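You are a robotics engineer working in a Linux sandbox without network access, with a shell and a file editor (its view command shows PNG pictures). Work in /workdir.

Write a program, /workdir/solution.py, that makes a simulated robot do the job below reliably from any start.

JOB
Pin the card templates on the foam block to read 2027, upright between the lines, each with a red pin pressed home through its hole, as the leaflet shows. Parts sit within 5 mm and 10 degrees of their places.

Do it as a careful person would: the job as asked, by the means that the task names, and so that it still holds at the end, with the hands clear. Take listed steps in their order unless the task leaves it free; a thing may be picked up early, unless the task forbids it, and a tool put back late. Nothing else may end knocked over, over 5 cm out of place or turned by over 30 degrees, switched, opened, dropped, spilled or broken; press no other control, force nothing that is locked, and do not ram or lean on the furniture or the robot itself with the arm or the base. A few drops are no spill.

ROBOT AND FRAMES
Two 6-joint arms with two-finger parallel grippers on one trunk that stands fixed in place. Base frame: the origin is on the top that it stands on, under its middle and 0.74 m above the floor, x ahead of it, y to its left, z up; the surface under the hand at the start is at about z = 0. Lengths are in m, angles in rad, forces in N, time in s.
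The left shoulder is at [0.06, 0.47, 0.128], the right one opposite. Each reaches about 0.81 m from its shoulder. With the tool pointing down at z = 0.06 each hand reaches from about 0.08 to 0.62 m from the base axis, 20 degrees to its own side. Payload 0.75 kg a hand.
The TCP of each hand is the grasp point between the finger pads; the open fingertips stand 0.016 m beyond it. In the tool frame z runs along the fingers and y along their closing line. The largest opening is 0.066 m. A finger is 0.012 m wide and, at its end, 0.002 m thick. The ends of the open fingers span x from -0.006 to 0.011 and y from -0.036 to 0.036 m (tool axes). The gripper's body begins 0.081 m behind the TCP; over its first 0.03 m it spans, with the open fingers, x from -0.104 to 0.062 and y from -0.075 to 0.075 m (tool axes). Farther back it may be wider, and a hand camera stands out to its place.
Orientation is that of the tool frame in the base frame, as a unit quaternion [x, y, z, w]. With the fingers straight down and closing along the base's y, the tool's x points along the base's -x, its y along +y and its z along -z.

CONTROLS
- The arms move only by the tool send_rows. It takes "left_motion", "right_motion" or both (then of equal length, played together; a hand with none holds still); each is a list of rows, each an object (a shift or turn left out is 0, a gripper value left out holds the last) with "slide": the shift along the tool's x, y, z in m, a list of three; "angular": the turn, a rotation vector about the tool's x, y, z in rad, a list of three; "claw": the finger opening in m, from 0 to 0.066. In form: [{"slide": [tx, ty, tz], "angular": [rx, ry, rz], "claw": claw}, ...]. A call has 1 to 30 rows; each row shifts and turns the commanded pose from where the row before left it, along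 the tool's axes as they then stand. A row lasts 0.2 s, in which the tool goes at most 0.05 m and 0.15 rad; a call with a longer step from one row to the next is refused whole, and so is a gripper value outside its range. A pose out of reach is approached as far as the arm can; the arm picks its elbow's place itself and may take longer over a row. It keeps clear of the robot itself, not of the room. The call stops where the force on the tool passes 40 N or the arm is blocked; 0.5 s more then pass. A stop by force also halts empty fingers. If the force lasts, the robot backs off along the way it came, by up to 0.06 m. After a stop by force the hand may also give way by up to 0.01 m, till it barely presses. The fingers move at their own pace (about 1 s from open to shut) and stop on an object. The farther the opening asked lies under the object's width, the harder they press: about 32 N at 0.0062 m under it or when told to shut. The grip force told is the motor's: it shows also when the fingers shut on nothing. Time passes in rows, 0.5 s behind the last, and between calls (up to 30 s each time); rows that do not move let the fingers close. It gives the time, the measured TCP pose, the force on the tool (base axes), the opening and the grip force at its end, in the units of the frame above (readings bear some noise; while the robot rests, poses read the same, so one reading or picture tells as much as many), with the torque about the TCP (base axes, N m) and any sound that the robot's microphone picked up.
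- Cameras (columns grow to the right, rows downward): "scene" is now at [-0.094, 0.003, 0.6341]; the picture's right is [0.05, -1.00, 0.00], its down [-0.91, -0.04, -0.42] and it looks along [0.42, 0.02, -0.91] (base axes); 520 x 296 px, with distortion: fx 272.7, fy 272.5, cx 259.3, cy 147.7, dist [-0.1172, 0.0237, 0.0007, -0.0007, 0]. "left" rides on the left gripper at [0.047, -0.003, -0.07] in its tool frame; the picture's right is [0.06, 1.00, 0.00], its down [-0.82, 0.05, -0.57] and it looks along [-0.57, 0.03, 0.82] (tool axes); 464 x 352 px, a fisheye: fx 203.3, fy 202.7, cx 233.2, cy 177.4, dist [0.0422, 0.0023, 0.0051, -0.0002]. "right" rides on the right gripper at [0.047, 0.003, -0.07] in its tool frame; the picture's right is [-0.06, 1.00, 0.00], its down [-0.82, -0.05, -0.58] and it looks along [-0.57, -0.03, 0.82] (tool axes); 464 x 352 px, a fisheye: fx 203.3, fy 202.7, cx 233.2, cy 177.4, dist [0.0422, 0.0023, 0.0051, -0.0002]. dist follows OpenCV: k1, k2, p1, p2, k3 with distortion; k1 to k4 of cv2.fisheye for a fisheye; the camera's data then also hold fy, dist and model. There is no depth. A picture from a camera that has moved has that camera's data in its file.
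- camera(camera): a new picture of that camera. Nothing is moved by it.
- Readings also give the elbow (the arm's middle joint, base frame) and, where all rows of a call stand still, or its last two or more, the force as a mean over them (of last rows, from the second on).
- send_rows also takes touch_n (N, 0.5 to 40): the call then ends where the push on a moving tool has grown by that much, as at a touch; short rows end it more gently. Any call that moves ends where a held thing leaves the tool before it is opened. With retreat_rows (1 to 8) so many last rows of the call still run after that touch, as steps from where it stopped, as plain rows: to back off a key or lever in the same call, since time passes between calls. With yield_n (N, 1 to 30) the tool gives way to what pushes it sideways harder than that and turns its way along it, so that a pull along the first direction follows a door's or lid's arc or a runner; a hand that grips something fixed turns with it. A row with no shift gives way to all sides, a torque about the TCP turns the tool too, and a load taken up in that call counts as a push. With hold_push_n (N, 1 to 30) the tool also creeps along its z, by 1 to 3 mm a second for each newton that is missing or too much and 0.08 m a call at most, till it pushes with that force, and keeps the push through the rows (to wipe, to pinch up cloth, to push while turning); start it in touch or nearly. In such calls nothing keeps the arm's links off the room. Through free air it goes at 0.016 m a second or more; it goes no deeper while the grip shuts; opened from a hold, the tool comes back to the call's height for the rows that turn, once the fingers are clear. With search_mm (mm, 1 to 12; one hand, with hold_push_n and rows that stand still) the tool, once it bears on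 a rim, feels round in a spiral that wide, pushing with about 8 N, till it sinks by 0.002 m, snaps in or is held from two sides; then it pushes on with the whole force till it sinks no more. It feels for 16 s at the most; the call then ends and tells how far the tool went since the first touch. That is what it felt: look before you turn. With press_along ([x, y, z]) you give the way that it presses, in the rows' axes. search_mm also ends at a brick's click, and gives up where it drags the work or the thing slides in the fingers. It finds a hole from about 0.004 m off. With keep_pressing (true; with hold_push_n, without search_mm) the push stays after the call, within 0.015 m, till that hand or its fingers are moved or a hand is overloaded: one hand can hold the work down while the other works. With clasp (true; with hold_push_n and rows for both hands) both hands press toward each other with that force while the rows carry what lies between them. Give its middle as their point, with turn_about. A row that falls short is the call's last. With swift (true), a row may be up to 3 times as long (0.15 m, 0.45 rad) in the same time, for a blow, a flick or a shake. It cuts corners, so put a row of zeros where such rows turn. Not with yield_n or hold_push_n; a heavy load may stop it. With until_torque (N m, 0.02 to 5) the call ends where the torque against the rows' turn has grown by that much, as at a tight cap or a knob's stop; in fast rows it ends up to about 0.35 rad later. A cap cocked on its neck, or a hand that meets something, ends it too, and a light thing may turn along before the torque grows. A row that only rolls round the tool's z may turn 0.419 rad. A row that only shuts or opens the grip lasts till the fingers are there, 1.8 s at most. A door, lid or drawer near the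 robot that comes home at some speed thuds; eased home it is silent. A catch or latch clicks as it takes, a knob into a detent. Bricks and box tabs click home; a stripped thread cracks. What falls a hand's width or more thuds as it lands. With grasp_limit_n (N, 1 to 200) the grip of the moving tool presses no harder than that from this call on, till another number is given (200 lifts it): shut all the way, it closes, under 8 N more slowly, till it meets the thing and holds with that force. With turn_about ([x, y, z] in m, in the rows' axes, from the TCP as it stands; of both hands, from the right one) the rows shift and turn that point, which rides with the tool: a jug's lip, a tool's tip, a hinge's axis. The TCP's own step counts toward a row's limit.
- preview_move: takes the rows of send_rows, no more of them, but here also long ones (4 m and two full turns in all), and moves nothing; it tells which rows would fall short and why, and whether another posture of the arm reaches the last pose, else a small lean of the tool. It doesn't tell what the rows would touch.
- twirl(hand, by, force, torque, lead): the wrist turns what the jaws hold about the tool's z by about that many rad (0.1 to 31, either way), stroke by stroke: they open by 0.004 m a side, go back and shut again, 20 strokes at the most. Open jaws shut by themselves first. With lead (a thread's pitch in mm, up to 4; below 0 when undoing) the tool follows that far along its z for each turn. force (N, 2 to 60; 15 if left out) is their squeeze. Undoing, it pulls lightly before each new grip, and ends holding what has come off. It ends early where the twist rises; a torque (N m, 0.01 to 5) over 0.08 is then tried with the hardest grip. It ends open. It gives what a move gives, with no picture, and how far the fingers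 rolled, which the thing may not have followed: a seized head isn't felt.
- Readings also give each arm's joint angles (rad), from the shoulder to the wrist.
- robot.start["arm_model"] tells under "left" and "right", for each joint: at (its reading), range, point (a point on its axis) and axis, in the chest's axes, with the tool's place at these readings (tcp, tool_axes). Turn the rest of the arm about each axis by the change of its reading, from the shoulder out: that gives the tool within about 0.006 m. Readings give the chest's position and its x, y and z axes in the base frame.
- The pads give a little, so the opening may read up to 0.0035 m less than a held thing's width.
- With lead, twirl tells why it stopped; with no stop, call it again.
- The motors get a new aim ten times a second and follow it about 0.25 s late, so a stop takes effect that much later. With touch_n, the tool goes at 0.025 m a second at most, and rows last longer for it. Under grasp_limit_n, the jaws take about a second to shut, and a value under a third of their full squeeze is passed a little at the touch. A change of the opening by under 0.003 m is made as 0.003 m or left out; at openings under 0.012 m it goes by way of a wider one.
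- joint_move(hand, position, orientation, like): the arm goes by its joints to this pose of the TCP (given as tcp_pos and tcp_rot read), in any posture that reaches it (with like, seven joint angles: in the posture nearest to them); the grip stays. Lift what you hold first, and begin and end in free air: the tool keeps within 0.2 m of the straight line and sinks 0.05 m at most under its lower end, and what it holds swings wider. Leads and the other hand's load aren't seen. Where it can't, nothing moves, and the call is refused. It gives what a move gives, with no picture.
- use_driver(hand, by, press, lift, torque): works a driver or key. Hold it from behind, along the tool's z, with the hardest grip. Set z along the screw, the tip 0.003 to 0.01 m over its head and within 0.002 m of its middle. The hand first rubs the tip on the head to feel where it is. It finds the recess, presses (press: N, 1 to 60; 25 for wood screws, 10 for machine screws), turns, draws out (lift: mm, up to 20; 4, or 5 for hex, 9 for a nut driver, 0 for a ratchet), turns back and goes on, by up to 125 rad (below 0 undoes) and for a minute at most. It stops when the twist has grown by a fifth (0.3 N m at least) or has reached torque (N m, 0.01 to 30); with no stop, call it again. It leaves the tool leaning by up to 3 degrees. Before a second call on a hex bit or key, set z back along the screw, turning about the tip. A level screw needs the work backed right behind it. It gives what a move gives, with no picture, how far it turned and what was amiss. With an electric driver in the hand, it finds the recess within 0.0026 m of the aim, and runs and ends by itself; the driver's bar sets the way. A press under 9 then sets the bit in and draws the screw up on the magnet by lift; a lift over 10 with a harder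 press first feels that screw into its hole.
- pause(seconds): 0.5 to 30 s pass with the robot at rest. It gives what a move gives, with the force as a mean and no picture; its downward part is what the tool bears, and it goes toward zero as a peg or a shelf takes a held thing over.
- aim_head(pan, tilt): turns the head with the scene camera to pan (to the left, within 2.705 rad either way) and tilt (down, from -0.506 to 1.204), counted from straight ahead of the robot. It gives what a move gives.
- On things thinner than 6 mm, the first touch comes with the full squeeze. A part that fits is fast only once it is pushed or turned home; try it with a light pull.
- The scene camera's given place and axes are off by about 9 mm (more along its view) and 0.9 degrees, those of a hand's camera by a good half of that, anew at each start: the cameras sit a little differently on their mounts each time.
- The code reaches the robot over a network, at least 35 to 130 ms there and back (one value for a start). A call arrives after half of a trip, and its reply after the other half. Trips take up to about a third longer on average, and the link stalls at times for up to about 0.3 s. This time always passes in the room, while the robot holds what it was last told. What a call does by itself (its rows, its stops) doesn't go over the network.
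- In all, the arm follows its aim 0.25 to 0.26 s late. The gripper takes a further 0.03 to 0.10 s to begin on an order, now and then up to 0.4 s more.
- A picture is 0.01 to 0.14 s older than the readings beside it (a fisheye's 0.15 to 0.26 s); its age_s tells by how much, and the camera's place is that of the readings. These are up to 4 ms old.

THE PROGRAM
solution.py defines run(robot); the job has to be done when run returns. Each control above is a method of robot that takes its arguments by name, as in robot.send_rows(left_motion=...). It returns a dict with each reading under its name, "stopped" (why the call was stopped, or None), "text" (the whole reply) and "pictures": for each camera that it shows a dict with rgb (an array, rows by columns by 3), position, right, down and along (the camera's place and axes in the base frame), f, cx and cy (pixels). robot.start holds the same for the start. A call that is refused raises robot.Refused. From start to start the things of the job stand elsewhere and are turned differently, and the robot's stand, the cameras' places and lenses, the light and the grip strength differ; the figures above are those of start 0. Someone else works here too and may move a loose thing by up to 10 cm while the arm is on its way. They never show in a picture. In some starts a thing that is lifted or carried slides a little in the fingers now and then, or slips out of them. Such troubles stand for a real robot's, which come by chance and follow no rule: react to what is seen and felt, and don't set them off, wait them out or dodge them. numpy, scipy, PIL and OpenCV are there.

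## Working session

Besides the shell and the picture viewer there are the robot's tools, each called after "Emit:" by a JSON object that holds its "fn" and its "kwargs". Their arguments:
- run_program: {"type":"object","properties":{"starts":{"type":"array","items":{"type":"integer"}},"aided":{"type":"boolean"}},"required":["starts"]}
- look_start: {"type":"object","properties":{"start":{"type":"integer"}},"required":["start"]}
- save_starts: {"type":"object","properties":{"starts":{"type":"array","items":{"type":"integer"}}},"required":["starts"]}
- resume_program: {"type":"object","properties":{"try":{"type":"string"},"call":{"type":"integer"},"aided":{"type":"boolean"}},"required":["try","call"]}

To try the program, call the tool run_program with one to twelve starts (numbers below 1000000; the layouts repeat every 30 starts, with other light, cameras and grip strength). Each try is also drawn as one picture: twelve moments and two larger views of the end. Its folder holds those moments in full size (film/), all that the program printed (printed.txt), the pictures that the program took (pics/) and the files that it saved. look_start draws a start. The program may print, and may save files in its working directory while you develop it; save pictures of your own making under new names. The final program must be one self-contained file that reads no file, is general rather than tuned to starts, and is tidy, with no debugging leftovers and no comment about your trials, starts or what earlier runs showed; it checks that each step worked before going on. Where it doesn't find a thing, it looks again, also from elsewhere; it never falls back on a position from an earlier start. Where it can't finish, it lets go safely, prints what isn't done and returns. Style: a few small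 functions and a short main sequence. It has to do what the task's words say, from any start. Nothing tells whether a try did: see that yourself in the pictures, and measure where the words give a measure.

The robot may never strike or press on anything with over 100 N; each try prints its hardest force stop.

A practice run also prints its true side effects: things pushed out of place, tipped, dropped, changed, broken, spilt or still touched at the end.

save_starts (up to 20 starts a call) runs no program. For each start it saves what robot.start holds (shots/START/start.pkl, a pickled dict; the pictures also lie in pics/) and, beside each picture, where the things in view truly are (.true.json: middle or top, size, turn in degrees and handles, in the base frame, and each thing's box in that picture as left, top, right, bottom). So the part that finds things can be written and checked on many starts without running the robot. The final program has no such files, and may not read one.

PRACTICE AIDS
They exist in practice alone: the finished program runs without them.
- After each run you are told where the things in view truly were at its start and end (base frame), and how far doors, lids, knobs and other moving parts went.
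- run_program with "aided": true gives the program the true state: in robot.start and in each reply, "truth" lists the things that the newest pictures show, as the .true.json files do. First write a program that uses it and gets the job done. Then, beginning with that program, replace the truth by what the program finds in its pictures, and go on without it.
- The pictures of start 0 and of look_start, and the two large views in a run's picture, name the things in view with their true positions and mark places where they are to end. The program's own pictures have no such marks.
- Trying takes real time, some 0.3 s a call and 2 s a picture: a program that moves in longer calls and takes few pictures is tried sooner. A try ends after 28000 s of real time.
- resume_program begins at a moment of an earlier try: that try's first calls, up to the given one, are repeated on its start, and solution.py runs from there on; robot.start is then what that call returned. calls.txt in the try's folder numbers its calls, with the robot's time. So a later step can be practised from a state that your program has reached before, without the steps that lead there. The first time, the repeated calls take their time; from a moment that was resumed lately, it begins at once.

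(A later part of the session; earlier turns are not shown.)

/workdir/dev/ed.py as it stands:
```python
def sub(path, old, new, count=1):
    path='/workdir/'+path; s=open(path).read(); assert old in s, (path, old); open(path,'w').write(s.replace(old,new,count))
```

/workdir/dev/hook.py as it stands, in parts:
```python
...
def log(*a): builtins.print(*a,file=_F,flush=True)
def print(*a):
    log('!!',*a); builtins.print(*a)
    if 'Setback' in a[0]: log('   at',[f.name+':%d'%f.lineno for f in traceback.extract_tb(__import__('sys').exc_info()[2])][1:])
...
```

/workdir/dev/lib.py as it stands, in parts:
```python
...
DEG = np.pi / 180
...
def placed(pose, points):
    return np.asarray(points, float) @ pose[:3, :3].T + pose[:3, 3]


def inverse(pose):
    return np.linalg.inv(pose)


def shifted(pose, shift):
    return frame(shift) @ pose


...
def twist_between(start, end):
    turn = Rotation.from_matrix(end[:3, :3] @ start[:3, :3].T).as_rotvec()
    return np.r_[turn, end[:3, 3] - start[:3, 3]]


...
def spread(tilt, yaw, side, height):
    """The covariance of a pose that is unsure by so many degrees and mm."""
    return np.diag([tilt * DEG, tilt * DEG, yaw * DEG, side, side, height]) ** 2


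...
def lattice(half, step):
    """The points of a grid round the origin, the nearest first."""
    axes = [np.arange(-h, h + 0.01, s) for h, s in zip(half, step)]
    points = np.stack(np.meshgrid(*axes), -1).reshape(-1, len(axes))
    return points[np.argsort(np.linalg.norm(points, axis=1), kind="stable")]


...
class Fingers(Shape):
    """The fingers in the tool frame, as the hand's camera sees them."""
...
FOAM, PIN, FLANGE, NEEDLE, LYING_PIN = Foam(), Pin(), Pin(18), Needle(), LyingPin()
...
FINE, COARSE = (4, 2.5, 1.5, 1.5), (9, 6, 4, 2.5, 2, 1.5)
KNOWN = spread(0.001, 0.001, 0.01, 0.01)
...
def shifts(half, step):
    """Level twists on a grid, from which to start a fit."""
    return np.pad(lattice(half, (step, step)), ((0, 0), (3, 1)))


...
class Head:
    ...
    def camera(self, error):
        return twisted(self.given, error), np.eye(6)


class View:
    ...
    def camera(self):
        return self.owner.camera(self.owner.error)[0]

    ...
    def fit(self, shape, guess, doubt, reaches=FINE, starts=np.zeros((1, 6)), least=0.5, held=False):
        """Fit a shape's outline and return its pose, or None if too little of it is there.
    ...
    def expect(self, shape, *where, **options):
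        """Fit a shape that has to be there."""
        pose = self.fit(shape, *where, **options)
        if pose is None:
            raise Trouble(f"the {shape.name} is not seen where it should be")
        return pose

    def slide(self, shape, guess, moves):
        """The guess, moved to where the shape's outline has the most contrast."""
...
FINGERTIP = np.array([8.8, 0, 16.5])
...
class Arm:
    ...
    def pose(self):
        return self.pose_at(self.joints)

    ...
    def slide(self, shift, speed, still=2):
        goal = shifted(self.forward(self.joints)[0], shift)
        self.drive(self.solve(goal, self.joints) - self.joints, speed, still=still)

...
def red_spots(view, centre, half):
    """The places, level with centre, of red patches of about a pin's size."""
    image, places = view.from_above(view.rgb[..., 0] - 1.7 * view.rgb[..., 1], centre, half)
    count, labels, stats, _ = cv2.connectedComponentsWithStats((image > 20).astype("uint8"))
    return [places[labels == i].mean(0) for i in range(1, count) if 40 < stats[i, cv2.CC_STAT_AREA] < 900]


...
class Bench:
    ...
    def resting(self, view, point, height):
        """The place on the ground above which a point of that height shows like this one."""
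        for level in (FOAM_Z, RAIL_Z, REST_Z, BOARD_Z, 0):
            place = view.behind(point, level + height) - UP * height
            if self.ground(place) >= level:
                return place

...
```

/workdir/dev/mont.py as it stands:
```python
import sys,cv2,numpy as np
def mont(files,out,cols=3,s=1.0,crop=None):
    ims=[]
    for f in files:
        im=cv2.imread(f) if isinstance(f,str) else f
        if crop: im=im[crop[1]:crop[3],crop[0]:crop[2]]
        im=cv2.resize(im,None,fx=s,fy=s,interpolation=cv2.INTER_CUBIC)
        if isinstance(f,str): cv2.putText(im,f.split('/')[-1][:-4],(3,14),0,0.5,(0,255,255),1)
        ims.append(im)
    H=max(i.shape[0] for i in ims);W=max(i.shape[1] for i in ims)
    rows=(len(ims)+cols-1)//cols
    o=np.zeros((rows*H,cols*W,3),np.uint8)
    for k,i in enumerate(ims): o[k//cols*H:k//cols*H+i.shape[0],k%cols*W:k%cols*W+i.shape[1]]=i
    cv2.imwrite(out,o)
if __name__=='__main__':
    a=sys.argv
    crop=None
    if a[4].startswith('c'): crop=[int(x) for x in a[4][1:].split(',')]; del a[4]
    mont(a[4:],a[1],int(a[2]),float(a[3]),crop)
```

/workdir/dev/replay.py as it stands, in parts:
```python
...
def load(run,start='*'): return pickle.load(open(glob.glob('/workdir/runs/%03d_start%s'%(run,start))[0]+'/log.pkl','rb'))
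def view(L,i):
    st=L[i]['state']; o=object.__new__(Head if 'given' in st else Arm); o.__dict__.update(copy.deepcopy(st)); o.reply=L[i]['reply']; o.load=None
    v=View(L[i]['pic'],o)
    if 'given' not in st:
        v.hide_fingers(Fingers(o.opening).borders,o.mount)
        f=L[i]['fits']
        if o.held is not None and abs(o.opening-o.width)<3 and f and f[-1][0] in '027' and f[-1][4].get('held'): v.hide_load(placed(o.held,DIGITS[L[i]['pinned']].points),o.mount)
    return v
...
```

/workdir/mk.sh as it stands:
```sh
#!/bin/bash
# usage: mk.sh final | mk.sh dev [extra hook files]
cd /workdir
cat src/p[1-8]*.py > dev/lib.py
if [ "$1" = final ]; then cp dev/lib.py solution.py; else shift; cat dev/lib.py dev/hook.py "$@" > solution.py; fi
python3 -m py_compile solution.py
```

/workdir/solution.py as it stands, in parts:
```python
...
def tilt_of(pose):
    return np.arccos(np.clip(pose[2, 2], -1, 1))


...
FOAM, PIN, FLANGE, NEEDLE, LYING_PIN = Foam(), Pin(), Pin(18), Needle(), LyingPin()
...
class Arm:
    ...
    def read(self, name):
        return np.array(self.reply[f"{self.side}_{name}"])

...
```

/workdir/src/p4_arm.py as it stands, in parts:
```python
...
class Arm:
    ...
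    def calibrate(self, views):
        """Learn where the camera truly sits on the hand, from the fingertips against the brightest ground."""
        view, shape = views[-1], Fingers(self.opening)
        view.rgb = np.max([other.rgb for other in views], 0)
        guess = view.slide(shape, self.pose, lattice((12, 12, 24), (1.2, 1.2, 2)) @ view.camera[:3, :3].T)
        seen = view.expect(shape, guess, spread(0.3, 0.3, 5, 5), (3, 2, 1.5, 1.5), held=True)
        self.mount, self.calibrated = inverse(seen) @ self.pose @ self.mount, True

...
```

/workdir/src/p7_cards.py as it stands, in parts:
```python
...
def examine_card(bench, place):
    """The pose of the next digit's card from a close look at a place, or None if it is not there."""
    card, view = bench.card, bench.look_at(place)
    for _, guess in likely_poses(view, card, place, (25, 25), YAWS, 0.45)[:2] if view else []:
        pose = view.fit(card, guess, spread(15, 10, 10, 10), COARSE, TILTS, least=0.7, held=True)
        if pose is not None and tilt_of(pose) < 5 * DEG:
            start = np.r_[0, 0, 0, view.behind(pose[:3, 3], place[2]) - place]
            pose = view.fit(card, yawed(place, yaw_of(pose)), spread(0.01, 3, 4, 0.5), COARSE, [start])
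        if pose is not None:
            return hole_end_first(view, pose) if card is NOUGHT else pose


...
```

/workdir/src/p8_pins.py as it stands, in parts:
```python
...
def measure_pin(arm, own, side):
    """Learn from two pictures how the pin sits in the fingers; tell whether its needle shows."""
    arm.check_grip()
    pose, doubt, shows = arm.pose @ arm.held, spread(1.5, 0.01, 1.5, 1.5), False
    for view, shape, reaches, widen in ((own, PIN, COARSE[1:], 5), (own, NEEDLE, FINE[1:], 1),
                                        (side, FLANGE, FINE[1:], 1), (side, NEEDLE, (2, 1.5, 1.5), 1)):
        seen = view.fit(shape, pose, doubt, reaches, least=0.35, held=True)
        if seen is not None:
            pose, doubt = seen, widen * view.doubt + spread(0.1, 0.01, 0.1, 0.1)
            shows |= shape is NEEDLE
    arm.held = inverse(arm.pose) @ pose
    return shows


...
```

View /workdir/v/m.png

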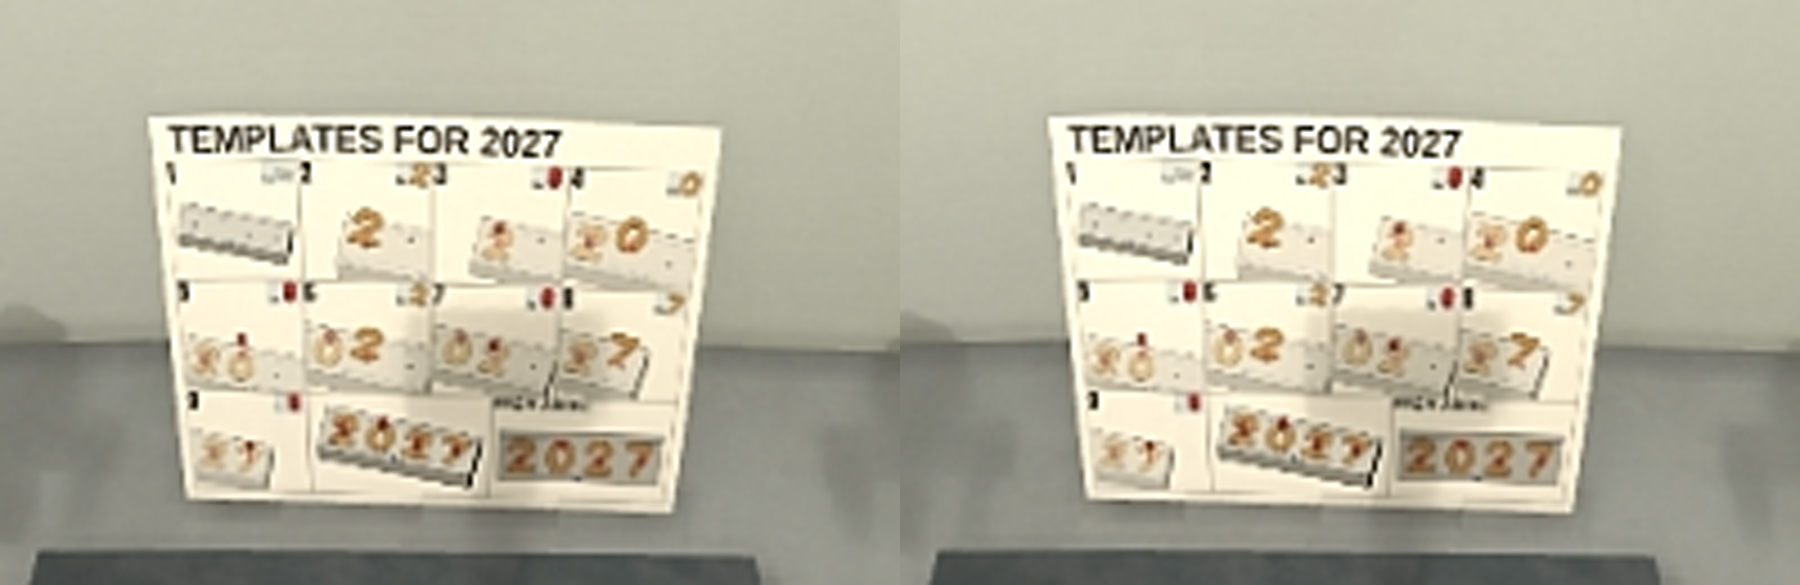

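```bash
cd /workdir; awk '/SLOT 3/{p=1} p' runs/027_start15/log.txt | grep -A22 "found Pin" | cut -c1-170 | head -48; python3 - <<'E'
import pickle,numpy as np
np.set_printoptions(precision=1,suppress=True,linewidth=200)
S=pickle.load(open('runs/027_start15/sends.pkl','rb'))
for s in S:
    if 306<=s['n']<=320 or 336<=s['n']<=350:
        p=s['pose']; tip=p[:3,:3]@[8.8,0,16.5]+p[:3,3]
        print(s['n'],s['side'],tip,s['F'],'%.1f'%s['opening'],np.degrees(s['joints']),np.degrees(s['aim']-s['joints']))
E
for f in runs/027*/log.txt; do grep -v "^    v" $f | awk -v f=$f '/pick/{c=$3} /miss/{if(c=="Pin")printf "%s | ", $0} END{print f}' | sed 's/miss//g' ; done
```

```text
  found Pin (23.0 -186.9 -39.5 | 0.0 -0.0 0.3)
  pick right Pin w 11.5 h-25 l29 call 309
    v103 r Pin m=0.99 (207.8 -184.5 13.4 | 0.0 0.0 -25.0) cam [-0.1 -0.2 -0.1] [ 0.8 -0.5  0.5]
    v104 r Pin m=0.97 (208.2 -184.2 13.4 | -0.0 0.0 -25.0) cam [ 0.1 -0.4  0.3] [0.1 0.4 0.6]
!! Setback at digit 4: something is in the right hand's way.
   at ['g:1322', 'pin_card:1213', 'take_pin:1122', 'take_standing_pin:1098', 'g:1322', 'pick:910', 'descend:656']
    v105 h Foam m=0.96 (182.3 2.4 53.0 | -0.0 -0.0 -0.4) cam [0.1 0.3 0. ] [ 2.2 -0.3 -3.2]
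    v106 r Foam m=0.99 (182.3 2.4 53.0 | -0.0 -0.0 -0.4) cam [-3.1  2.7 -2.6] [ 9.6 -3.4 -0.5]
    v107 l Foam m=1.00 (182.3 2.4 53.0 | -0.0 -0.0 -0.4) cam [ 0.9  0.2 -3. ] [ 6.2  1.4 -3.5]
SLOT 3 call 326 t 464
    v108 h Foam m=0.96 (182.3 2.4 53.0 | -0.0 -0.0 -0.4) cam [0.1 0.3 0. ] [ 2.  -0.3 -3.4]
    v109 r Foam m=0.99 (182.3 2.4 53.0 | -0.0 -0.0 -0.4) cam [ 0.2 -1.5 -0.1] [-2.1 -3.1  4.4]
    v109 r Foam m=0.99 (182.3 2.4 53.0 | -0.0 -0.0 -0.4) cam [ 0.1  0.2 -0. ] [ 0.4 -0.2 -0.3]
    v109 r 7 m=1.00 (181.2 -93.0 51.3 | -0.3 1.1 -0.0) cam [0. 0. 0.] [0. 0. 0.]
    v109 r 7 m=1.00 (181.5 -93.1 52.4 | -0.0 0.0 -0.1) cam [-0.1 -0.4  0. ] [-0.8  0.3  0.9]
  found card (-0.1 -95.5 -0.6 | -0.0 0.0 0.3)
     true two [180  93  54] -90 0; nought [180  30  54] -89 0; two [180 -33  54] -90 0; seven [180 -96  54] -90 0; block [180  -1  32] -90 0
 RESULT card 3 [-0.1 -1. ] yaw 0.3 True
    v110 h Foam m=0.96 (182.3 2.4 53.0 | -0.0 -0.0 -0.4) cam [0.1 0.3 0. ] [ 2.3 -0.4 -3.3]
    v111 r Pin m=0.95 (202.5 -183.1 13.6 | 0.0 0.0 0.0) cam [-0.2  0.1  0. ] [-0.4 -0.1 -1.5]
  found Pin (21.5 -185.4 -39.4 | 0.0 0.0 0.4)
     true pin [ 203 -185   29] -91 0; pin [174 -32  56] -108 0; pin [202  31  56] -110 0; pin [174  94  56] -110 0; block [180  -1  32] -90 0
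  pick right Pin w 11.5 h-50 l29 call 338
    v112 r Pin m=0.92 (203.1 -182.5 13.4 | -0.0 0.0 -50.0) cam [-0.1 -0.5  0.3] [-0.6 -0.8  0.9]
    v113 r Pin m=0.91 (203.2 -182.3 13.4 | -0.0 0.0 -50.0) cam [-0.1 -0.3  0.2] [-0.  -0.   0.4]
    v114 r Pin m=0.82 (203.4 -182.7 13.4 | -0.0 0.0 -50.0) cam [-0.1  0.   0. ] [-0.3  0.2  0. ]
    v115 r Pin m=0.80 (203.1 -182.5 13.3 | 0.0 0.0 -50.0) cam [-0.1  0.1 -0.1] [-0.  -0.2 -0.1]
  miss [-0.7  1.3  3.7] F [-0.6 -2.7 11.3]
  grip 11.0 32.9
    v116 l Foam m=0.99 (182.3 2.4 53.0 | -0.0 -0.0 -0.4) cam [ 0.1  0.1 -0. ] [ 0.3 -0.5  0.7]
    v116 l Foam m=1.00 (182.3 2.4 53.0 | -0.0 -0.0 -0.4) cam [ 0.   0.1 -0. ] [ 0.1 -0.8 -0.2]
    v117 r Foam m=0.95 (182.3 2.4 53.0 | -0.0 -0.0 -0.4) cam [ 0.3  0.4 -0.3] [ 0.9  0.5 -0.1]
    v117 r Foam m=0.94 (182.3 2.4 53.0 | -0.0 -0.0 -0.4) cam [ 0.2  0.5 -0. ] [ 0.7 -0.3 -0.9]
    v118 r Foam m=0.93 (182.3 2.4 53.0 | -0.0 -0.0 -0.4) cam [-0.   0.1  0. ] [ 0.1 -0.7 -0.2]
    v118 r Foam m=0.93 (182.3 2.4 53.0 | -0.0 -0.0 -0.4) cam [ 0.1  0.2 -0. ] [ 0.2 -0.2 -0.3]
    v119 r Foam m=0.92 (182.3 2.4 53.0 | -0.0 -0.0 -0.4) cam [-0.   0.   0.1] [-0.   0.3 -0.2]
    v119 r Foam m=0.92 (182.3 2.4 53.0 | -0.0 -0.0 -0.4) cam [-0.1  0.1  0. ] [ 0.1  0.1 -0. ]
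    v119 r 7 m=0.98 (181.6 -93.0 52.4 | -0.0 0.0 -0.2) cam [-0.  -0.4  0. ] [-0.4 -0.   0.7]
    v120 l Foam m=0.93 (182.3 2.4 53.0 | -0.0 -0.0 -0.4) cam [-0.1 -0.1  0. ] [ 0.2 -1.   0.5]
    v120 l Foam m=0.95 (182.3 2.4 53.0 | -0.0 -0.0 -0.4) cam [ 0.   0.1 -0. ] [ 0.1 -0.6 -0.1]
    v120 l 7 m=0.99 (181.6 -93.0 52.4 | -0.0 0.0 -0.2) cam [-0.  -0.1  0. ] [0.3 1.2 0.4]
    v119 r Pin m=0.70 (183.2 -94.7 63.6 | -2.7 0.8 -35.7) cam [0. 0. 0.] [0. 0. 0.]
    v119 r Needle m=1.00 (183.4 -94.6 63.6 | -2.2 0.4 -35.6) cam [0. 0. 0.] [0. 0. 0.]
307 right [ 207.3 -185.8   96.5] [-1.6 -3.9 -0.6] 65.9 [  53.7    0.   115.4   20.    70.6 -117.3] [ 0.3  0.4 -0.3  0.5 -0.   0.2]
308 right [ 209.4 -180.    83.1] [-0.2  1.2  1.7] 65.9 [  53.3    1.1  117.    21.6   66.5 -118.5] [-0.2  0.5  0.4  0.3 -0.  -0.1]
310 right [ 208.7 -181.2   99.5] [-0.7  1.1 -3.7] 65.9 [  53.2   -0.6  115.3   21.3   69.7 -117.4] [-0.2 -0.5 -0.3  0.2  0.1  0.2]
311 right [ 214.1 -180.5  101.2] [3.1 2.8 0. ] 22.2 [  46.8   -2.   119.1   31.1   67.2 -125.4] [-0.3 -0.5  0.6  0.7  0.1 -0.4]
312 right [ 217.1 -185.2   72.1] [-3.1 -3.1 -0.6] 22.2 [  45.3    4.9  117.8   31.5   69.  -126.9] [-0.2  0.3 -0.1  0.2 -0.1  0.2]
314 right [ 214.6 -184.3   52.5] [ 1.  -0.1  3.2] 22.2 [  46.     6.7  119.8   32.4   65.1 -128.4] [ 0.6  0.2  0.9  0.1 -0.7  0.1]
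316 right [ 214.2 -183.1   49.2] [ 3.7 -5.3 21.5] 23.0 [  45.9    6.8  120.7   33.3   63.7 -129.3] [ 1.   1.2  1.5  0.1 -1.6 -0.2]
317 right [ 211.6 -184.    79. ] [ 0.2 -0.3 -3.5] 22.2 [  46.3    3.2  118.5   31.8   68.8 -125.7] [ 0.5 -0.7 -0.2 -0.2 -0.1  0.6]
318 right [ 213.5 -181.2   99.5] [ 1.3 -0.8 -2.4] 22.2 [  46.7   -0.8  118.4   31.4   68.6 -125.1] [ 0.2 -0.6 -0.1  0.2  0.1  0. ]
319 right [ 249.5 -339.   170.7] [2.1 1.2 1.1] 65.8 [  37.1  -28.5  125.5    1.9   80.2 -145.5] [-0.1 -0.   0.1 -0.3  0.6 -0.2]
336 right [ 202.  -186.7   96.5] [-2.1 -3.4  0. ] 65.8 [  53.8   -0.3  115.7   19.6   70.3 -117. ] [ 0.2  0.8 -0.7  0.5  0.   0.1]
337 right [ 206.7 -177.9   82.8] [0.1 1.2 2.7] 65.8 [  53.3    1.6  116.5   21.2   66.5 -118.3] [-0.3  0.4  0.6  0.3 -0.  -0.4]
339 right [ 205.4 -180.1   98.6] [-0.6 -0.2 -3.1] 65.8 [  53.3   -0.2  115.    20.7   69.7 -117.5] [-0.3 -0.5 -0.3  0.3  0.2  0.2]
340 right [ 207.8 -179.5  102.5] [3.1 3.5 0.4] 23.0 [  46.1   -9.5  128.    36.7   54.9 -108.2] [-0.3 -0.4  0.6  0.5 -0.   0.3]
341 right [ 202.2 -175.7   70.9] [-2.2 -3.  -0.3] 23.0 [  47.2   -2.4  127.    37.    55.  -106.5] [ 0.4  0.4 -0.3  0.1  0.1  0.7]
343 right [ 204.5 -177.5   52.5] [0.8 1.3 2. ] 23.0 [  46.5    0.2  128.5   39.    52.  -110.1] [ 0.   0.3  0.7  0.1 -0.4  0.4]
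345 right [ 203.6 -179.3   41. ] [0.3 0.5 1.9] 23.0 [  46.3    1.5  129.8   40.3   50.1 -112.5] [-0.1  0.2  0.8  0.1 -0.4  0.4]
346 right [ 203.1 -182.    34.4] [0.8 1.2 2. ] 23.0 [  46.     2.1  130.7   41.1   49.1 -114.1] [-0.1  0.4  0.8  0.2 -0.5  0.3]
348 right [ 203.1 -181.8   32.5] [-0.6 -2.7 11.3] 23.7 [  45.6    2.4  131.    42.    48.8 -115.2] [-0.2  0.8  0.9 -0.2 -0.9  0. ]
350 right [ 200.9 -183.6   32. ] [-1.1 -5.3 15.4] 11.0 [  45.6    2.3  131.3   42.    49.1 -115.1] [-0.2  0.9  0.6 -0.2 -1.2 -0. ]
   [0.7 0.5 3.7] F [ 1.9 -4.8 16.2] |    [ 1.8 -0.5  3.7] F [ 2.1 -4.7 13.5] |    [ 0.7 -0.2  3.9] F [ 0.6 -5.2 14.1] |    [-0.7  1.3  3.7] F [-0.6 -2.7 11.3] | runs/027_start15/log.txt
   [ 0.2 -0.2  1. ] F [0.7 1.2 2.5] |    [ 0.7  0.1 -0.4] F [1.3 0.4 2.5] |    [-0.2  0.4  0.3] F [0.3 0.3 2.3] |    [-0.1 -0.2 -0.2] F [1.3 0.9 2.7] | runs/027_start24/log.txt
   [0.2 0.1 1. ] F [ 1.1 -0.4  1.7] |    [ 0.8 -0.6  0.2] F [0.9 0.1 1.5] |    [ 0.7 -0.1  0.7] F [1.5 0.3 2.1] |    [ 0.2  0.1 -0.1] F [0.  0.1 2.2] | runs/027_start29/log.txt
   [ 0.3 -0.1  0.5] F [2.  0.8 1.8] |    [ 0.1 -0.5  1. ] F [ 2.1 -0.9  1.9] |    [ 0.6 -0.4  0.7] F [ 0.9 -0.1  2.1] |    [-0.3 -0.7  0.1] F [ 0.1 -0.4  2.9] | runs/027_start31/log.txt
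   [ 0.3  0.  -0.1] F [-0.2 -0.8  1.8] |    [ 0.8  0.4 -0.2] F [ 1.5 -0.5  2. ] |    [ 0.5 -0.1  0.3] F [0.9 0.1 2.3] |    [ 0.7 -0.5  0.5] F [0.7 0.4 2.6] |    [ 1.8 -0.2  1. ] F [1.1 0.8 2.1] | runs/027_start32/log.txt
   [ 0.5  0.2 -0.1] F [1.5 0.1 0.8] |    [-0.3  0.   0.4] F [ 1.2 -0.4  2.2] |    [-0.8 -0.4  0.4] F [ 1.3 -0.1  1.8] |    [-0.1  0.4  0.3] F [0.5 0.  2.1] | runs/027_start33/log.txt
   [ 1.3 -0.   1.6] F [0.3 0.  1.9] |    [0.5 0.6 0.7] F [1.7 1.8 1.8] |    [ 0.3 -0.8  0.3] F [0.9 0.1 1.4] |    [0.7 0.3 0.9] F [0.8 0.1 2.8] | runs/027_start34/log.txt
   [ 0.8 -0.4  0.3] F [1.  0.  2.4] |    [ 0.9  0.3 -0.4] F [1.5 0.4 2.6] |    [-0.3  0.5  0.4] F [1.5 0.5 1.6] |    [ 0.4  0.2 -0.1] F [0.2 0.3 2.5] | runs/027_start35/log.txt
   [-0.8  0.1 -0.1] F [0.1 0.3 1.5] |    [ 1.6 -0.7  0.5] F [ 0.9 -0.8  2.5] |    [ 0.8 -0.1 -0.4] F [0.4 0.6 1.7] |    [ 0.6  0.9 -0.5] F [0.2 1.3 2.5] | runs/027_start36/log.txt
   [0.8 0.6 1. ] F [ 0.7 -0.4  1.7] |    [-0.5  0.  -0.3] F [0.9 0.2 1.9] |    [ 0.1 -0.3  0.4] F [1.6 0.2 1.9] |    [ 0.4 -0.4 -0. ] F [1.2 0.2 2.4] | runs/027_start37/log.txt
   [ 0.7 -0.1  0.3] F [0.6 0.7 2.8] |    [ 0.4 -0.3 -0.5] F [0.1 0.  3.1] |    [-0.6 -0.1  0.2] F [1.  0.1 2.6] |    [-0.3  0.1 -0.8] F [1.  0.4 1.8] | runs/027_start38/log.txt
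   [-0.8 -0.9  0.1] F [ 0.7 -0.6  1.8] |    [-0.7 -0.9  0.4] F [1.2 0.8 2. ] |    [ 0.2 -0.2  0.3] F [0.9 0.2 2.6] |    [-0.4 -0.7  0.6] F [ 0.6 -0.3  1.7] | runs/027_start39/log.txt
```

```bash
cd /workdir; cat dev/c1.py; python3 dev/mont.py v/m.png 2 1.0 runs/027_start15/v003.jpg runs/027_start15/v104.jpg runs/027_start15/v115.jpg runs/027_start15/v119.jpg
```

```text
from replay import *
import re
# gold calibration from the max over all wide-open views
for d in sorted(glob.glob('/workdir/runs/02[3-6]_start*')):
    L=pickle.load(open(d+'/log.pkl','rb')); out=[]
    for side in ('right','left'):
        idx=[i for i,l in enumerate(L) if l['state'].get('side')==side and l['reply'][side+'_opening']>0.0655]
        v=view(L,idx[-1]); a=v.owner; m=[f[6] for f in L[idx[0]]['fits'] if f[0]=='Fingers'][0]
        v.rgb=np.max([L[i]['pic']['rgb'] for i in idx[:8]],0).astype('float32')
        sh=Fingers(a.opening)
        g=v.slide(sh,a.pose,lattice((6,6,12),(1.2,1.2,2))@v.camera[:3,:3].T)
        s=v.fit(sh,g,spread(0.3,0.3,5,5),(3,2,1.5,1.5),held=True)
        out.append('%s m%.2f>%.2f n%d %s'%(side[0],m,v.match,len(idx),placed(inverse(a.pose)@s,FINGERTIP)-FINGERTIP))
    print(d[-11:],' | '.join(out))
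```

View /workdir/v/m.png

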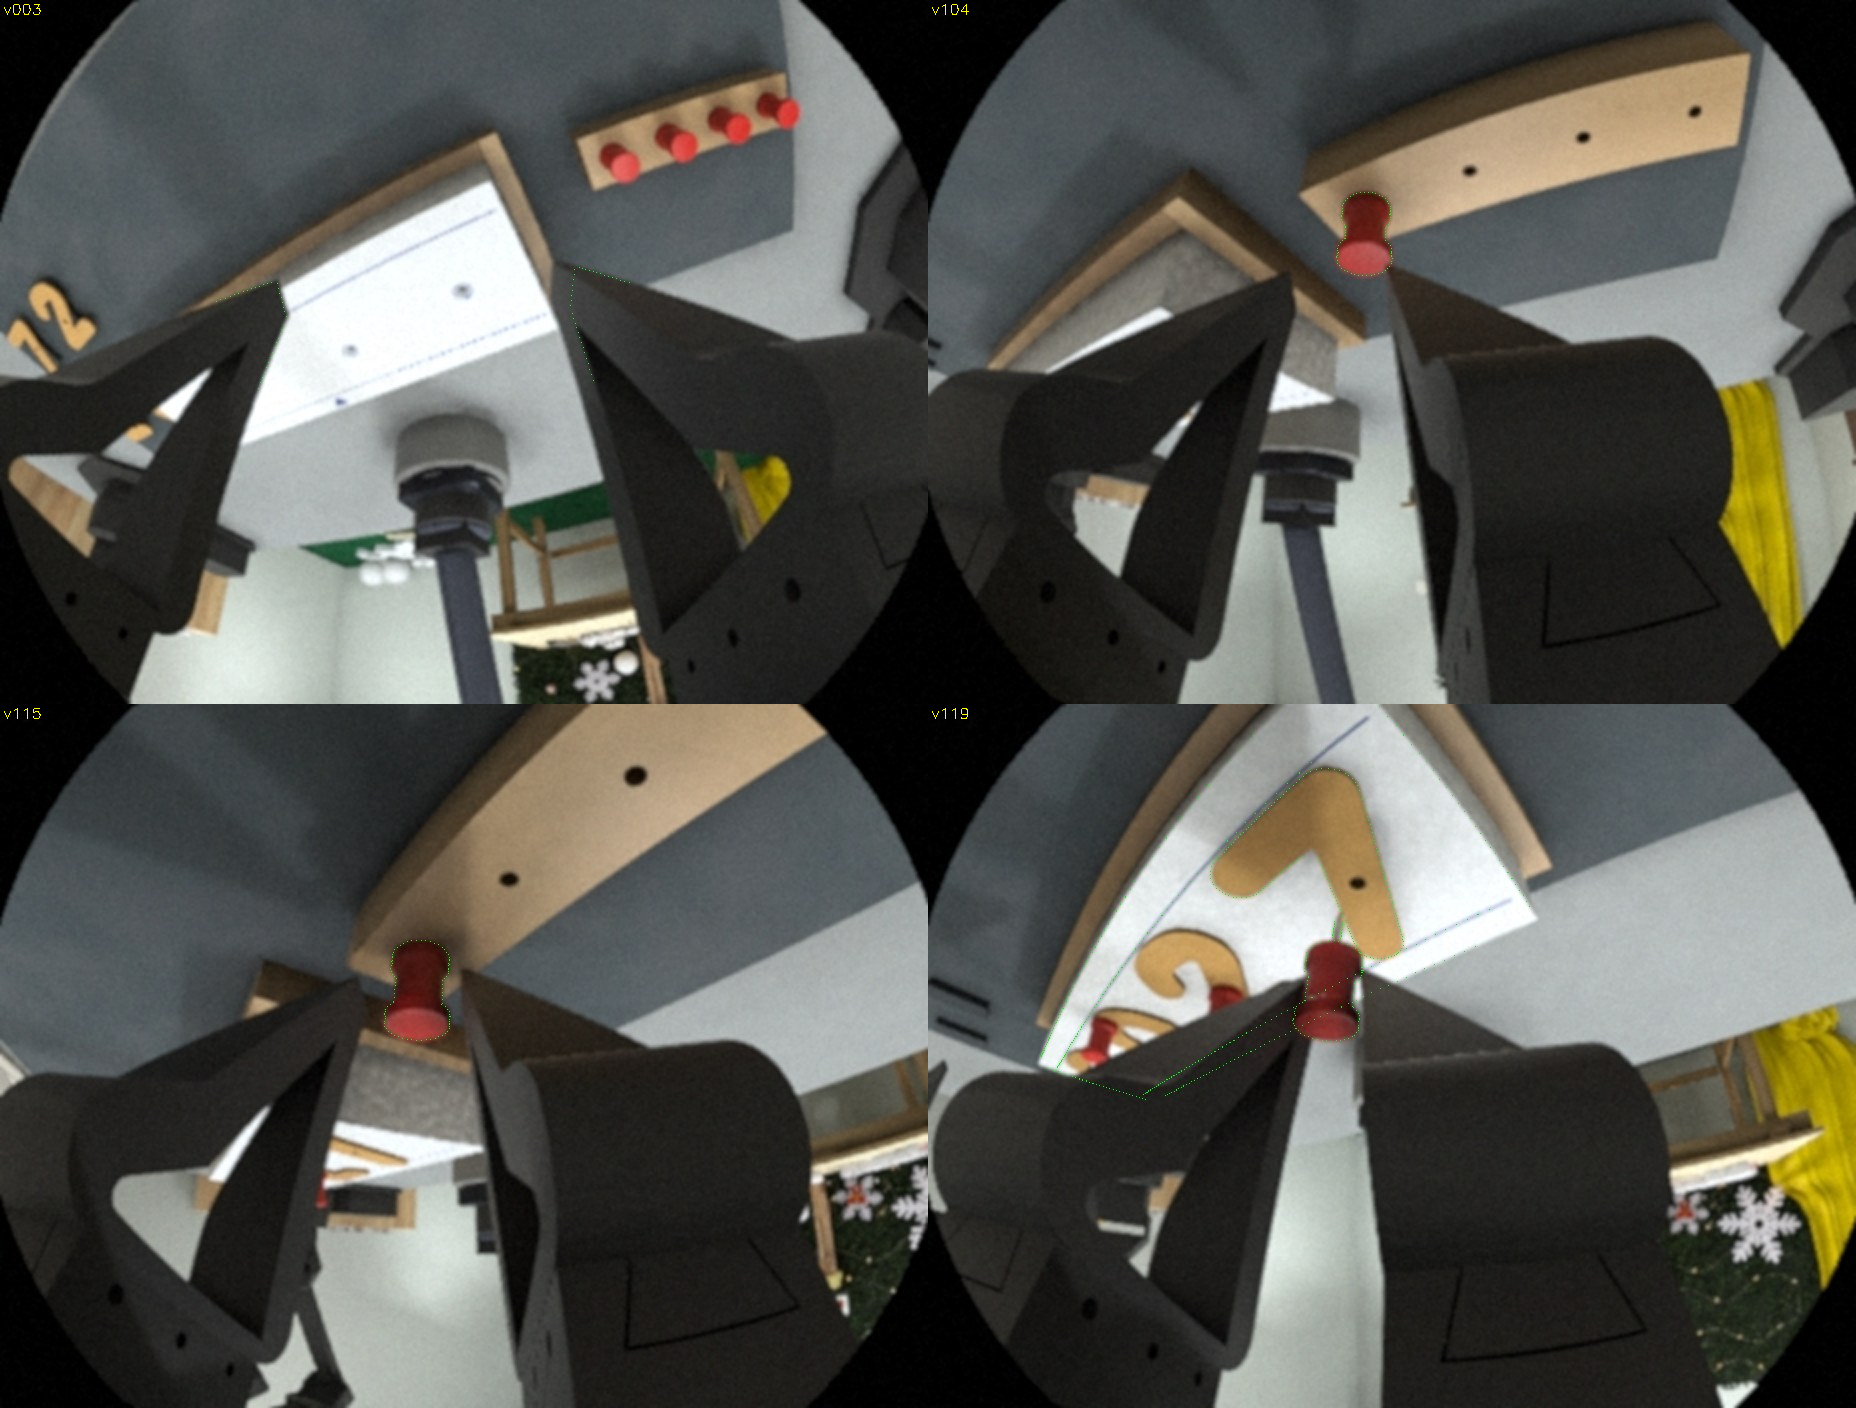

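```bash
cd /workdir; cat dev/replay.py; cat > dev/c7.py <<'E'
from replay import *
d='/workdir/runs/027_start15'
L=pickle.load(open(d+'/log.pkl','rb'))
for i in range(9): print(i,L[i]['state'].get('side'),[f[0] for f in L[i]['fits']])
v=view(L,3); a=v.owner
v.rgb=np.max([L[i]['pic']['rgb'] for i in (1,2,3)],0).astype('float32')
cv2.imwrite('/workdir/v/m.png',cv2.resize(v.rgb[...,::-1].astype('uint8'),None,fx=2,fy=2,interpolation=cv2.INTER_CUBIC))
sh=Fingers(a.opening)
R=v.camera[:3,:3]
for half in ((12,12,24),(18,18,24),(24,24,40)):
    g=v.slide(sh,a.pose,lattice(half,(1.2,1.2,2))@R.T)
    print(half,'slide',(g[:3,3]-a.pose[:3,3])@R)
    for pr in (spread(0.3,0.3,5,5),spread(1,1,5,5),spread(2,2,5,5)):
        s=v.fit(sh,g,pr,(3,2,1.5,1.5),held=True,least=0)
        print('  ',v.match,(s[:3,3]-a.pose[:3,3])@R,twist_between(a.pose,s)[:3]@R/DEG, placed(inverse(a.pose)@s,FINGERTIP)-FINGERTIP)
print(inverse(a.pose)@v.camera)
E
cd dev; python3 c7.py
```

```text
import sys,pickle,glob,copy; sys.path.insert(0,'/workdir/dev')
from lib import *
from mont import mont
np.set_printoptions(precision=2,suppress=True,linewidth=200)
def load(run,start='*'): return pickle.load(open(glob.glob('/workdir/runs/%03d_start%s'%(run,start))[0]+'/log.pkl','rb'))
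def view(L,i):
    st=L[i]['state']; o=object.__new__(Head if 'given' in st else Arm); o.__dict__.update(copy.deepcopy(st)); o.reply=L[i]['reply']; o.load=None
    v=View(L[i]['pic'],o)
    if 'given' not in st:
        v.hide_fingers(Fingers(o.opening).borders,o.mount)
        f=L[i]['fits']
        if o.held is not None and abs(o.opening-o.width)<3 and f and f[-1][0] in '027' and f[-1][4].get('held'): v.hide_load(placed(o.held,DIGITS[L[i]['pinned']].points),o.mount)
    return v
def bench_of(L,i):
    b=object.__new__(Bench); b.foam=L[i].get('foam'); b.pinned=L[i].get('pinned',0); b.setbacks=0; return b
def show(p):
    if p is None: return 'None'
    return '(%.1f %.1f %.1f | %.1f %.1f %.1f)'%(*p[:3,3],*Rotation.from_matrix(p[:3,:3]).as_euler('xyz',degrees=True))
def crop(v,items,half=36,s=6,centre=None):
    cam=v.camera; px=[v.trace(sh,p,cam,1.5)[3] for sh,p in items]
    c=np.round(px[0].mean(0) if centre is None else centre).astype(int)-half
    im=cv2.warpAffine(v.lens['rgb'][...,::-1].copy(),np.array([[s,0,-c[0]*s],[0,s,-c[1]*s]],float),(2*half*s,)*2,flags=cv2.INTER_CUBIC)
    for q,col in zip(px,[(0,255,0),(255,255,0),(255,0,255)]):
        for u in np.round((q-c)*s).astype(int): cv2.circle(im,tuple(u.tolist()),1 if s>3 else 0,col,-1)
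    return im
0 None ['Foam']
1 right []
2 right []
3 right ['Fingers']
4 right ['Foam']
5 left []
6 left []
7 left ['Fingers']
8 left ['Foam']
(12, 12, 24) slide [-10.8  -0.   -6. ]
   0.75 [-10.5    0.44  -7.48] [-0.05 -0.22  1.22] [ 4.55 -9.93 -6.34]
   0.7916666666666666 [-10.48   0.45  -7.57] [-0.35  0.03  1.42] [ 4.51 -9.82 -6.37]
   0.7777777777777778 [-10.52   0.48  -7.68] [-0.46  0.22  1.48] [ 4.51 -9.81 -6.46]
(18, 18, 24) slide [-13.2  -1.2  -0. ]
   0.9583333333333334 [-13.36  -1.6   -0.97] [-0.07 -0.1   0.27] [  2.65 -13.16   0.16]
   0.9583333333333334 [-13.28  -1.62  -0.92] [-0.27 -0.32  0.25] [  2.59 -13.12   0.24]
   0.9583333333333334 [-13.25  -1.64  -0.89] [-0.34 -0.43  0.24] [  2.56 -13.11   0.29]
(24, 24, 40) slide [-13.2  -1.2  -0. ]
   0.9583333333333334 [-13.36  -1.6   -0.97] [-0.07 -0.1   0.27] [  2.65 -13.16   0.16]
   0.9583333333333334 [-13.28  -1.62  -0.92] [-0.27 -0.32  0.25] [  2.59 -13.12   0.24]
   0.9583333333333334 [-13.25  -1.64  -0.89] [-0.34 -0.43  0.24] [  2.56 -13.11   0.29]
[[ -0.06  -0.82  -0.58  46.86]
 [  1.    -0.05  -0.03   2.35]
 [ -0.    -0.58   0.82 -69.79]
 [  0.     0.     0.     1.  ]]
```

View /workdir/v/m.png

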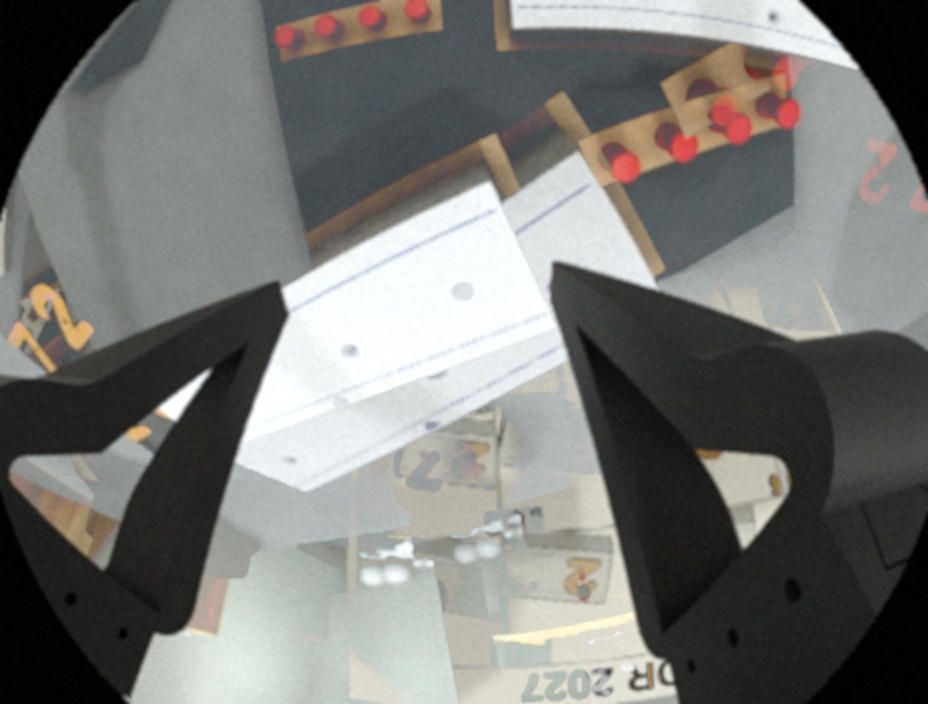

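```bash
cd /workdir; mkdir -p old/c9; cp src/* old/c9/; python3 - <<'E'
import sys; sys.path.insert(0,'dev')
from ed import sub
sub('src/p4_arm.py',"lattice((12, 12, 24), (1.2, 1.2, 2))","lattice((24, 24, 28), (1.2, 1.2, 2))")
E
./mk.sh dev; cat > dev/c8.py <<'E'
from replay import *
import time
out=[]
for d in sorted(glob.glob('/workdir/runs/027_start*')):
    L=pickle.load(open(d+'/log.pkl','rb'))
    for k in (3,7):
        v=view(L,k); a=v.owner; vs=[view(L,k-2),view(L,k-1),v]
        m0=a.mount; t=time.process_time(); a.calibrate(vs); 
        dd=inverse(m0)@a.mount
        out.append(dd[:3,3]); print(d[-8:],a.side,'%.2f'%v.match,dd[:3,3],'%.1fs'%(time.process_time()-t))
print(np.std(out,0),np.mean(out,0))
E
cd dev; python3 c8.py
```

```text
_start15 right 0.96 [13.23  1.64  0.95] 0.7s
_start15 left 1.00 [-3.97 -4.37 -2.92] 0.4s
_start24 right 1.00 [ 0.8  -5.35  8.89] 0.4s
_start24 left 1.00 [ 6.36  0.09 10.46] 0.4s
_start29 right 1.00 [-0.28  0.94  0.56] 0.5s
_start29 left 1.00 [-2.41 -3.11 -4.24] 0.4s
_start31 right 1.00 [-3.58  2.19 -1.19] 0.4s
_start31 left 0.99 [-0.88  0.36  5.71] 0.4s
_start32 right 1.00 [ 3.98 -4.39 12.03] 0.5s
_start32 left 1.00 [-2.76 -2.39  6.8 ] 0.6s
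_start33 right 1.00 [-4.55 -6.51 -2.35] 0.5s
_start33 left 1.00 [ 2.76 -1.51  4.54] 0.4s
_start34 right 1.00 [-2.68  0.06  0.84] 0.5s
_start34 left 1.00 [-1.87  1.97  4.34] 0.6s
_start35 right 1.00 [3.47 2.17 4.09] 0.5s
_start35 left 1.00 [ 0.37 -4.49 -4.05] 0.4s
_start36 right 1.00 [5.23 2.97 6.41] 0.5s
_start36 left 0.99 [-4.55  6.02  2.84] 0.4s
_start37 right 0.97 [-2.56  1.63 -2.61] 0.5s
_start37 left 1.00 [-3.59 -3.12 16.66] 0.4s
_start38 right 1.00 [  0.94   1.25 -10.24] 0.4s
_start38 left 1.00 [ 0.55  0.17 -2.94] 0.7s
_start39 right 0.99 [ 1.23  6.93 -3.17] 0.5s
_start39 left 1.00 [ 4.02  2.07 -3.04] 0.4s
[4.13 3.38 6.09] [ 0.38 -0.2   2.02]
```

```bash
cd /workdir/dev; cat > c9.py <<'E'
from replay import *
import time
rng=np.random.default_rng(0); res={}; E=[]
for d in sorted(glob.glob('/workdir/runs/027_start*')):
    L=pickle.load(open(d+'/log.pkl','rb'))
    for k in (4,8):
        v=view(L,k); foam=L[k]['foam']; c0=v.camera
        v.expect(FOAM,foam,KNOWN,(14,*COARSE),shifts((30,30),15)); c1=v.camera
        true=c0@inverse(c1)@foam   # where the block appears, by the uncorrected camera
        e=twist_between(foam,true); E.append(e); print(d[-8:],v.owner.side,e[:3]/DEG,e[3:])
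        for r in (40,55,70):
            a=rng.uniform(0,6.28); sh=e[3:]*[1,1,0]+r*np.array([np.cos(a),np.sin(a),0])
            v=view(L,k); p=v.fit(FOAM,shifted(foam,sh),KNOWN,(14,*COARSE),shifts((30,30),15))
            ok=None if p is None else bool(np.linalg.norm(v.camera[:3,3]-sh-c1[:3,3])<5)
            res.setdefault(r,[]).append(ok)
print(np.std(E,0),np.mean(E,0))
for r in res: print(r,[res[r].count(x) for x in (True,False,None)])
E
python3 c9.py
```

```text
_start15 right [ 2.82 -3.03  2.68] [-11.13   7.27   5.02]
_start15 left [-0.86 -0.14  2.98] [-1.08 -8.66  6.3 ]
_start24 right [ 0.39  0.43 -0.59] [-14.13  -5.54  11.05]
_start24 left [ 1.44 -0.3   3.48] [-2.82 -1.74  0.74]
_start29 right [-1.   -4.37  3.42] [ 5.77 -5.15 -3.48]
_start29 left [-0.9 -2.5  0.5] [  3.64 -11.15   0.16]
_start31 right [-0.31  0.07 -0.02] [ -0.95 -19.07   6.07]
_start31 left [-1.69 -3.19  0.4 ] [  1.23 -25.68   2.89]
_start32 right [ 1.37 -2.21 -3.15] [-2.64 -3.48  7.58]
_start32 left [ 0.01 -3.55  2.01] [ -0.35 -16.83   1.36]
_start33 right [-0.05  1.65 -1.51] [-8.7   8.29  4.17]
_start33 left [-0.05 -1.33 -2.31] [-11.04  12.52   6.26]
_start34 right [-0.21 -2.01  0.37] [-2.77 -5.08  2.4 ]
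_start34 left [-0.02 -0.56 -0.41] [-8.83 -4.86  5.25]
_start35 right [-1.56 -4.59  0.95] [ 13.87  -2.79 -11.15]
_start35 left [ 1.08 -0.62  7.21] [18.55 -1.99 -1.01]
_start36 right [-1.53  0.66 -5.39] [ 7.27 -0.36  4.12]
_start36 left [-0.89 -1.09  1.96] [-2.83  0.97 10.35]
_start37 right [-1.32  0.09 -0.38] [ -7.21 -17.68   4.96]
_start37 left [-0.78 -2.14  1.87] [ -7.64 -12.88   5.98]
_start38 right [-1.66 -0.09 -0.9 ] [  0.05 -28.42   4.25]
_start38 left [-0.58 -2.37 -2.67] [ -7.18 -13.96   4.53]
_start39 right [ 1.47  1.13 -0.29] [-6.72 -0.27 15.84]
_start39 left [-1.03 -1.92  1.95] [-1.59 -9.2   6.17]
[0.02 0.03 0.04 7.6  9.87 5.07] [-0.   -0.02  0.01 -1.97 -6.91  4.16]
40 [23, 1, 0]
55 [9, 15, 0]
70 [0, 13, 11]
```

```bash
cd /workdir; python3 - <<'E'
import sys; sys.path.insert(0,'dev')
from ed import sub
sub('src/p7_cards.py','''        if pose is not None:
            return hole_end_first''','''        if pose is not None and tilt_of(pose) < 40 * DEG:
            return hole_end_first''')
sub('src/p8_pins.py','''        seen = view.fit(shape, pose, doubt, reaches, least=0.35, held=True)
''','''        seen = view.fit(shape, pose, doubt, reaches, least=0.5 if shape is NEEDLE else 0.35, held=True)
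''')
E
./mk.sh final; awk 'length>120{print FILENAME": "FNR": "length": "$0}' src/*; python3 - <<'E'
import ast,re
s=open('/workdir/solution.py').read(); t=ast.parse(s)
names=set()
for n in ast.walk(t):
    if isinstance(n,(ast.FunctionDef,ast.ClassDef)): names.add(n.name)
    if isinstance(n,ast.Name) and isinstance(n.ctx,ast.Store): names.add(n.id)
    if isinstance(n,ast.Attribute) and isinstance(n.ctx,ast.Store): names.add(n.attr)
    if isinstance(n,ast.arg): names.add(n.arg)
    if isinstance(n,ast.alias): names.add(n.asname or n.name)
print([n for n in names if len(re.findall(r'\b'+re.escape(n)+r'\b',s))<2])
print(sorted([(n.end_lineno-n.lineno+1,n.name) for n in ast.walk(t) if isinstance(n,ast.FunctionDef)])[-10:])
E
python3 - <<'E'
import glob,re
for f in sorted(glob.glob('/workdir/runs/02[4-7]_*/log.txt')):
    cur=[];res=[]
    for l in open(f):
        m=re.match(r'\s+v(\d+) ([lr]) Needle m=([\d.]+)',l)
        if m: cur.append(float(m.group(3)))
        if l.startswith('  push') and cur: res.append(max(cur)); cur=[]
    if res and min(res)<0.9: print(f[-24:],res)
E
```

```text
src/p8_pins.py: 45: 121:         places = [bench.resting(view, spot, 8) for spot in red_spots(view, placed(bench.foam, (30, 0, -16)), (170, 400))]
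[]
[(15, 'find_card'), (15, 'fit'), (16, 'examine_pin'), (16, 'run'), (18, 'send'), (19, 'lay_card'), (19, 'likely_poses'), (19, 'settle'), (21, 'find_edges'), (21, 'steer_pin')]
runs/025_start17/log.txt [1.0, 1.0, 1.0, 1.0, 0.81]
runs/025_start18/log.txt [1.0, 1.0, 1.0, 0.75]
runs/025_start19/log.txt [1.0, 1.0, 0.03, 1.0, 0.66]
runs/025_start21/log.txt [1.0, 1.0, 1.0, 0.85]
runs/025_start22/log.txt [1.0, 1.0, 1.0, 0.85]
runs/026_start24/log.txt [1.0, 1.0, 1.0, 1.0, 0.88]
runs/027_start34/log.txt [1.0, 1.0, 1.0, 0.82]
```

```bash
cd /workdir; python3 - <<'E'
import sys; sys.path.insert(0,'dev')
from ed import sub
sub('src/p8_pins.py','''        if seen is not None:
            pose, doubt = seen, widen * view.doubt + spread(0.1, 0.01, 0.1, 0.1)
            shows |= shape is NEEDLE
''','''        shows |= shape is NEEDLE and view.match > 0.3
        if seen is not None:
            pose, doubt = seen, widen * view.doubt + spread(0.1, 0.01, 0.1, 0.1)
''')
sub('src/p8_pins.py','''        places = [bench.resting(view, spot, 8) for spot in red_spots(view, placed(bench.foam, (30, 0, -16)), (170, 400))]
''','''        spots = red_spots(view, placed(bench.foam, (30, 0, -16)), (170, 400))
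        places = [bench.resting(view, spot, 8) for spot in spots]
''')
E
./mk.sh dev
```

```text
(no output)
```

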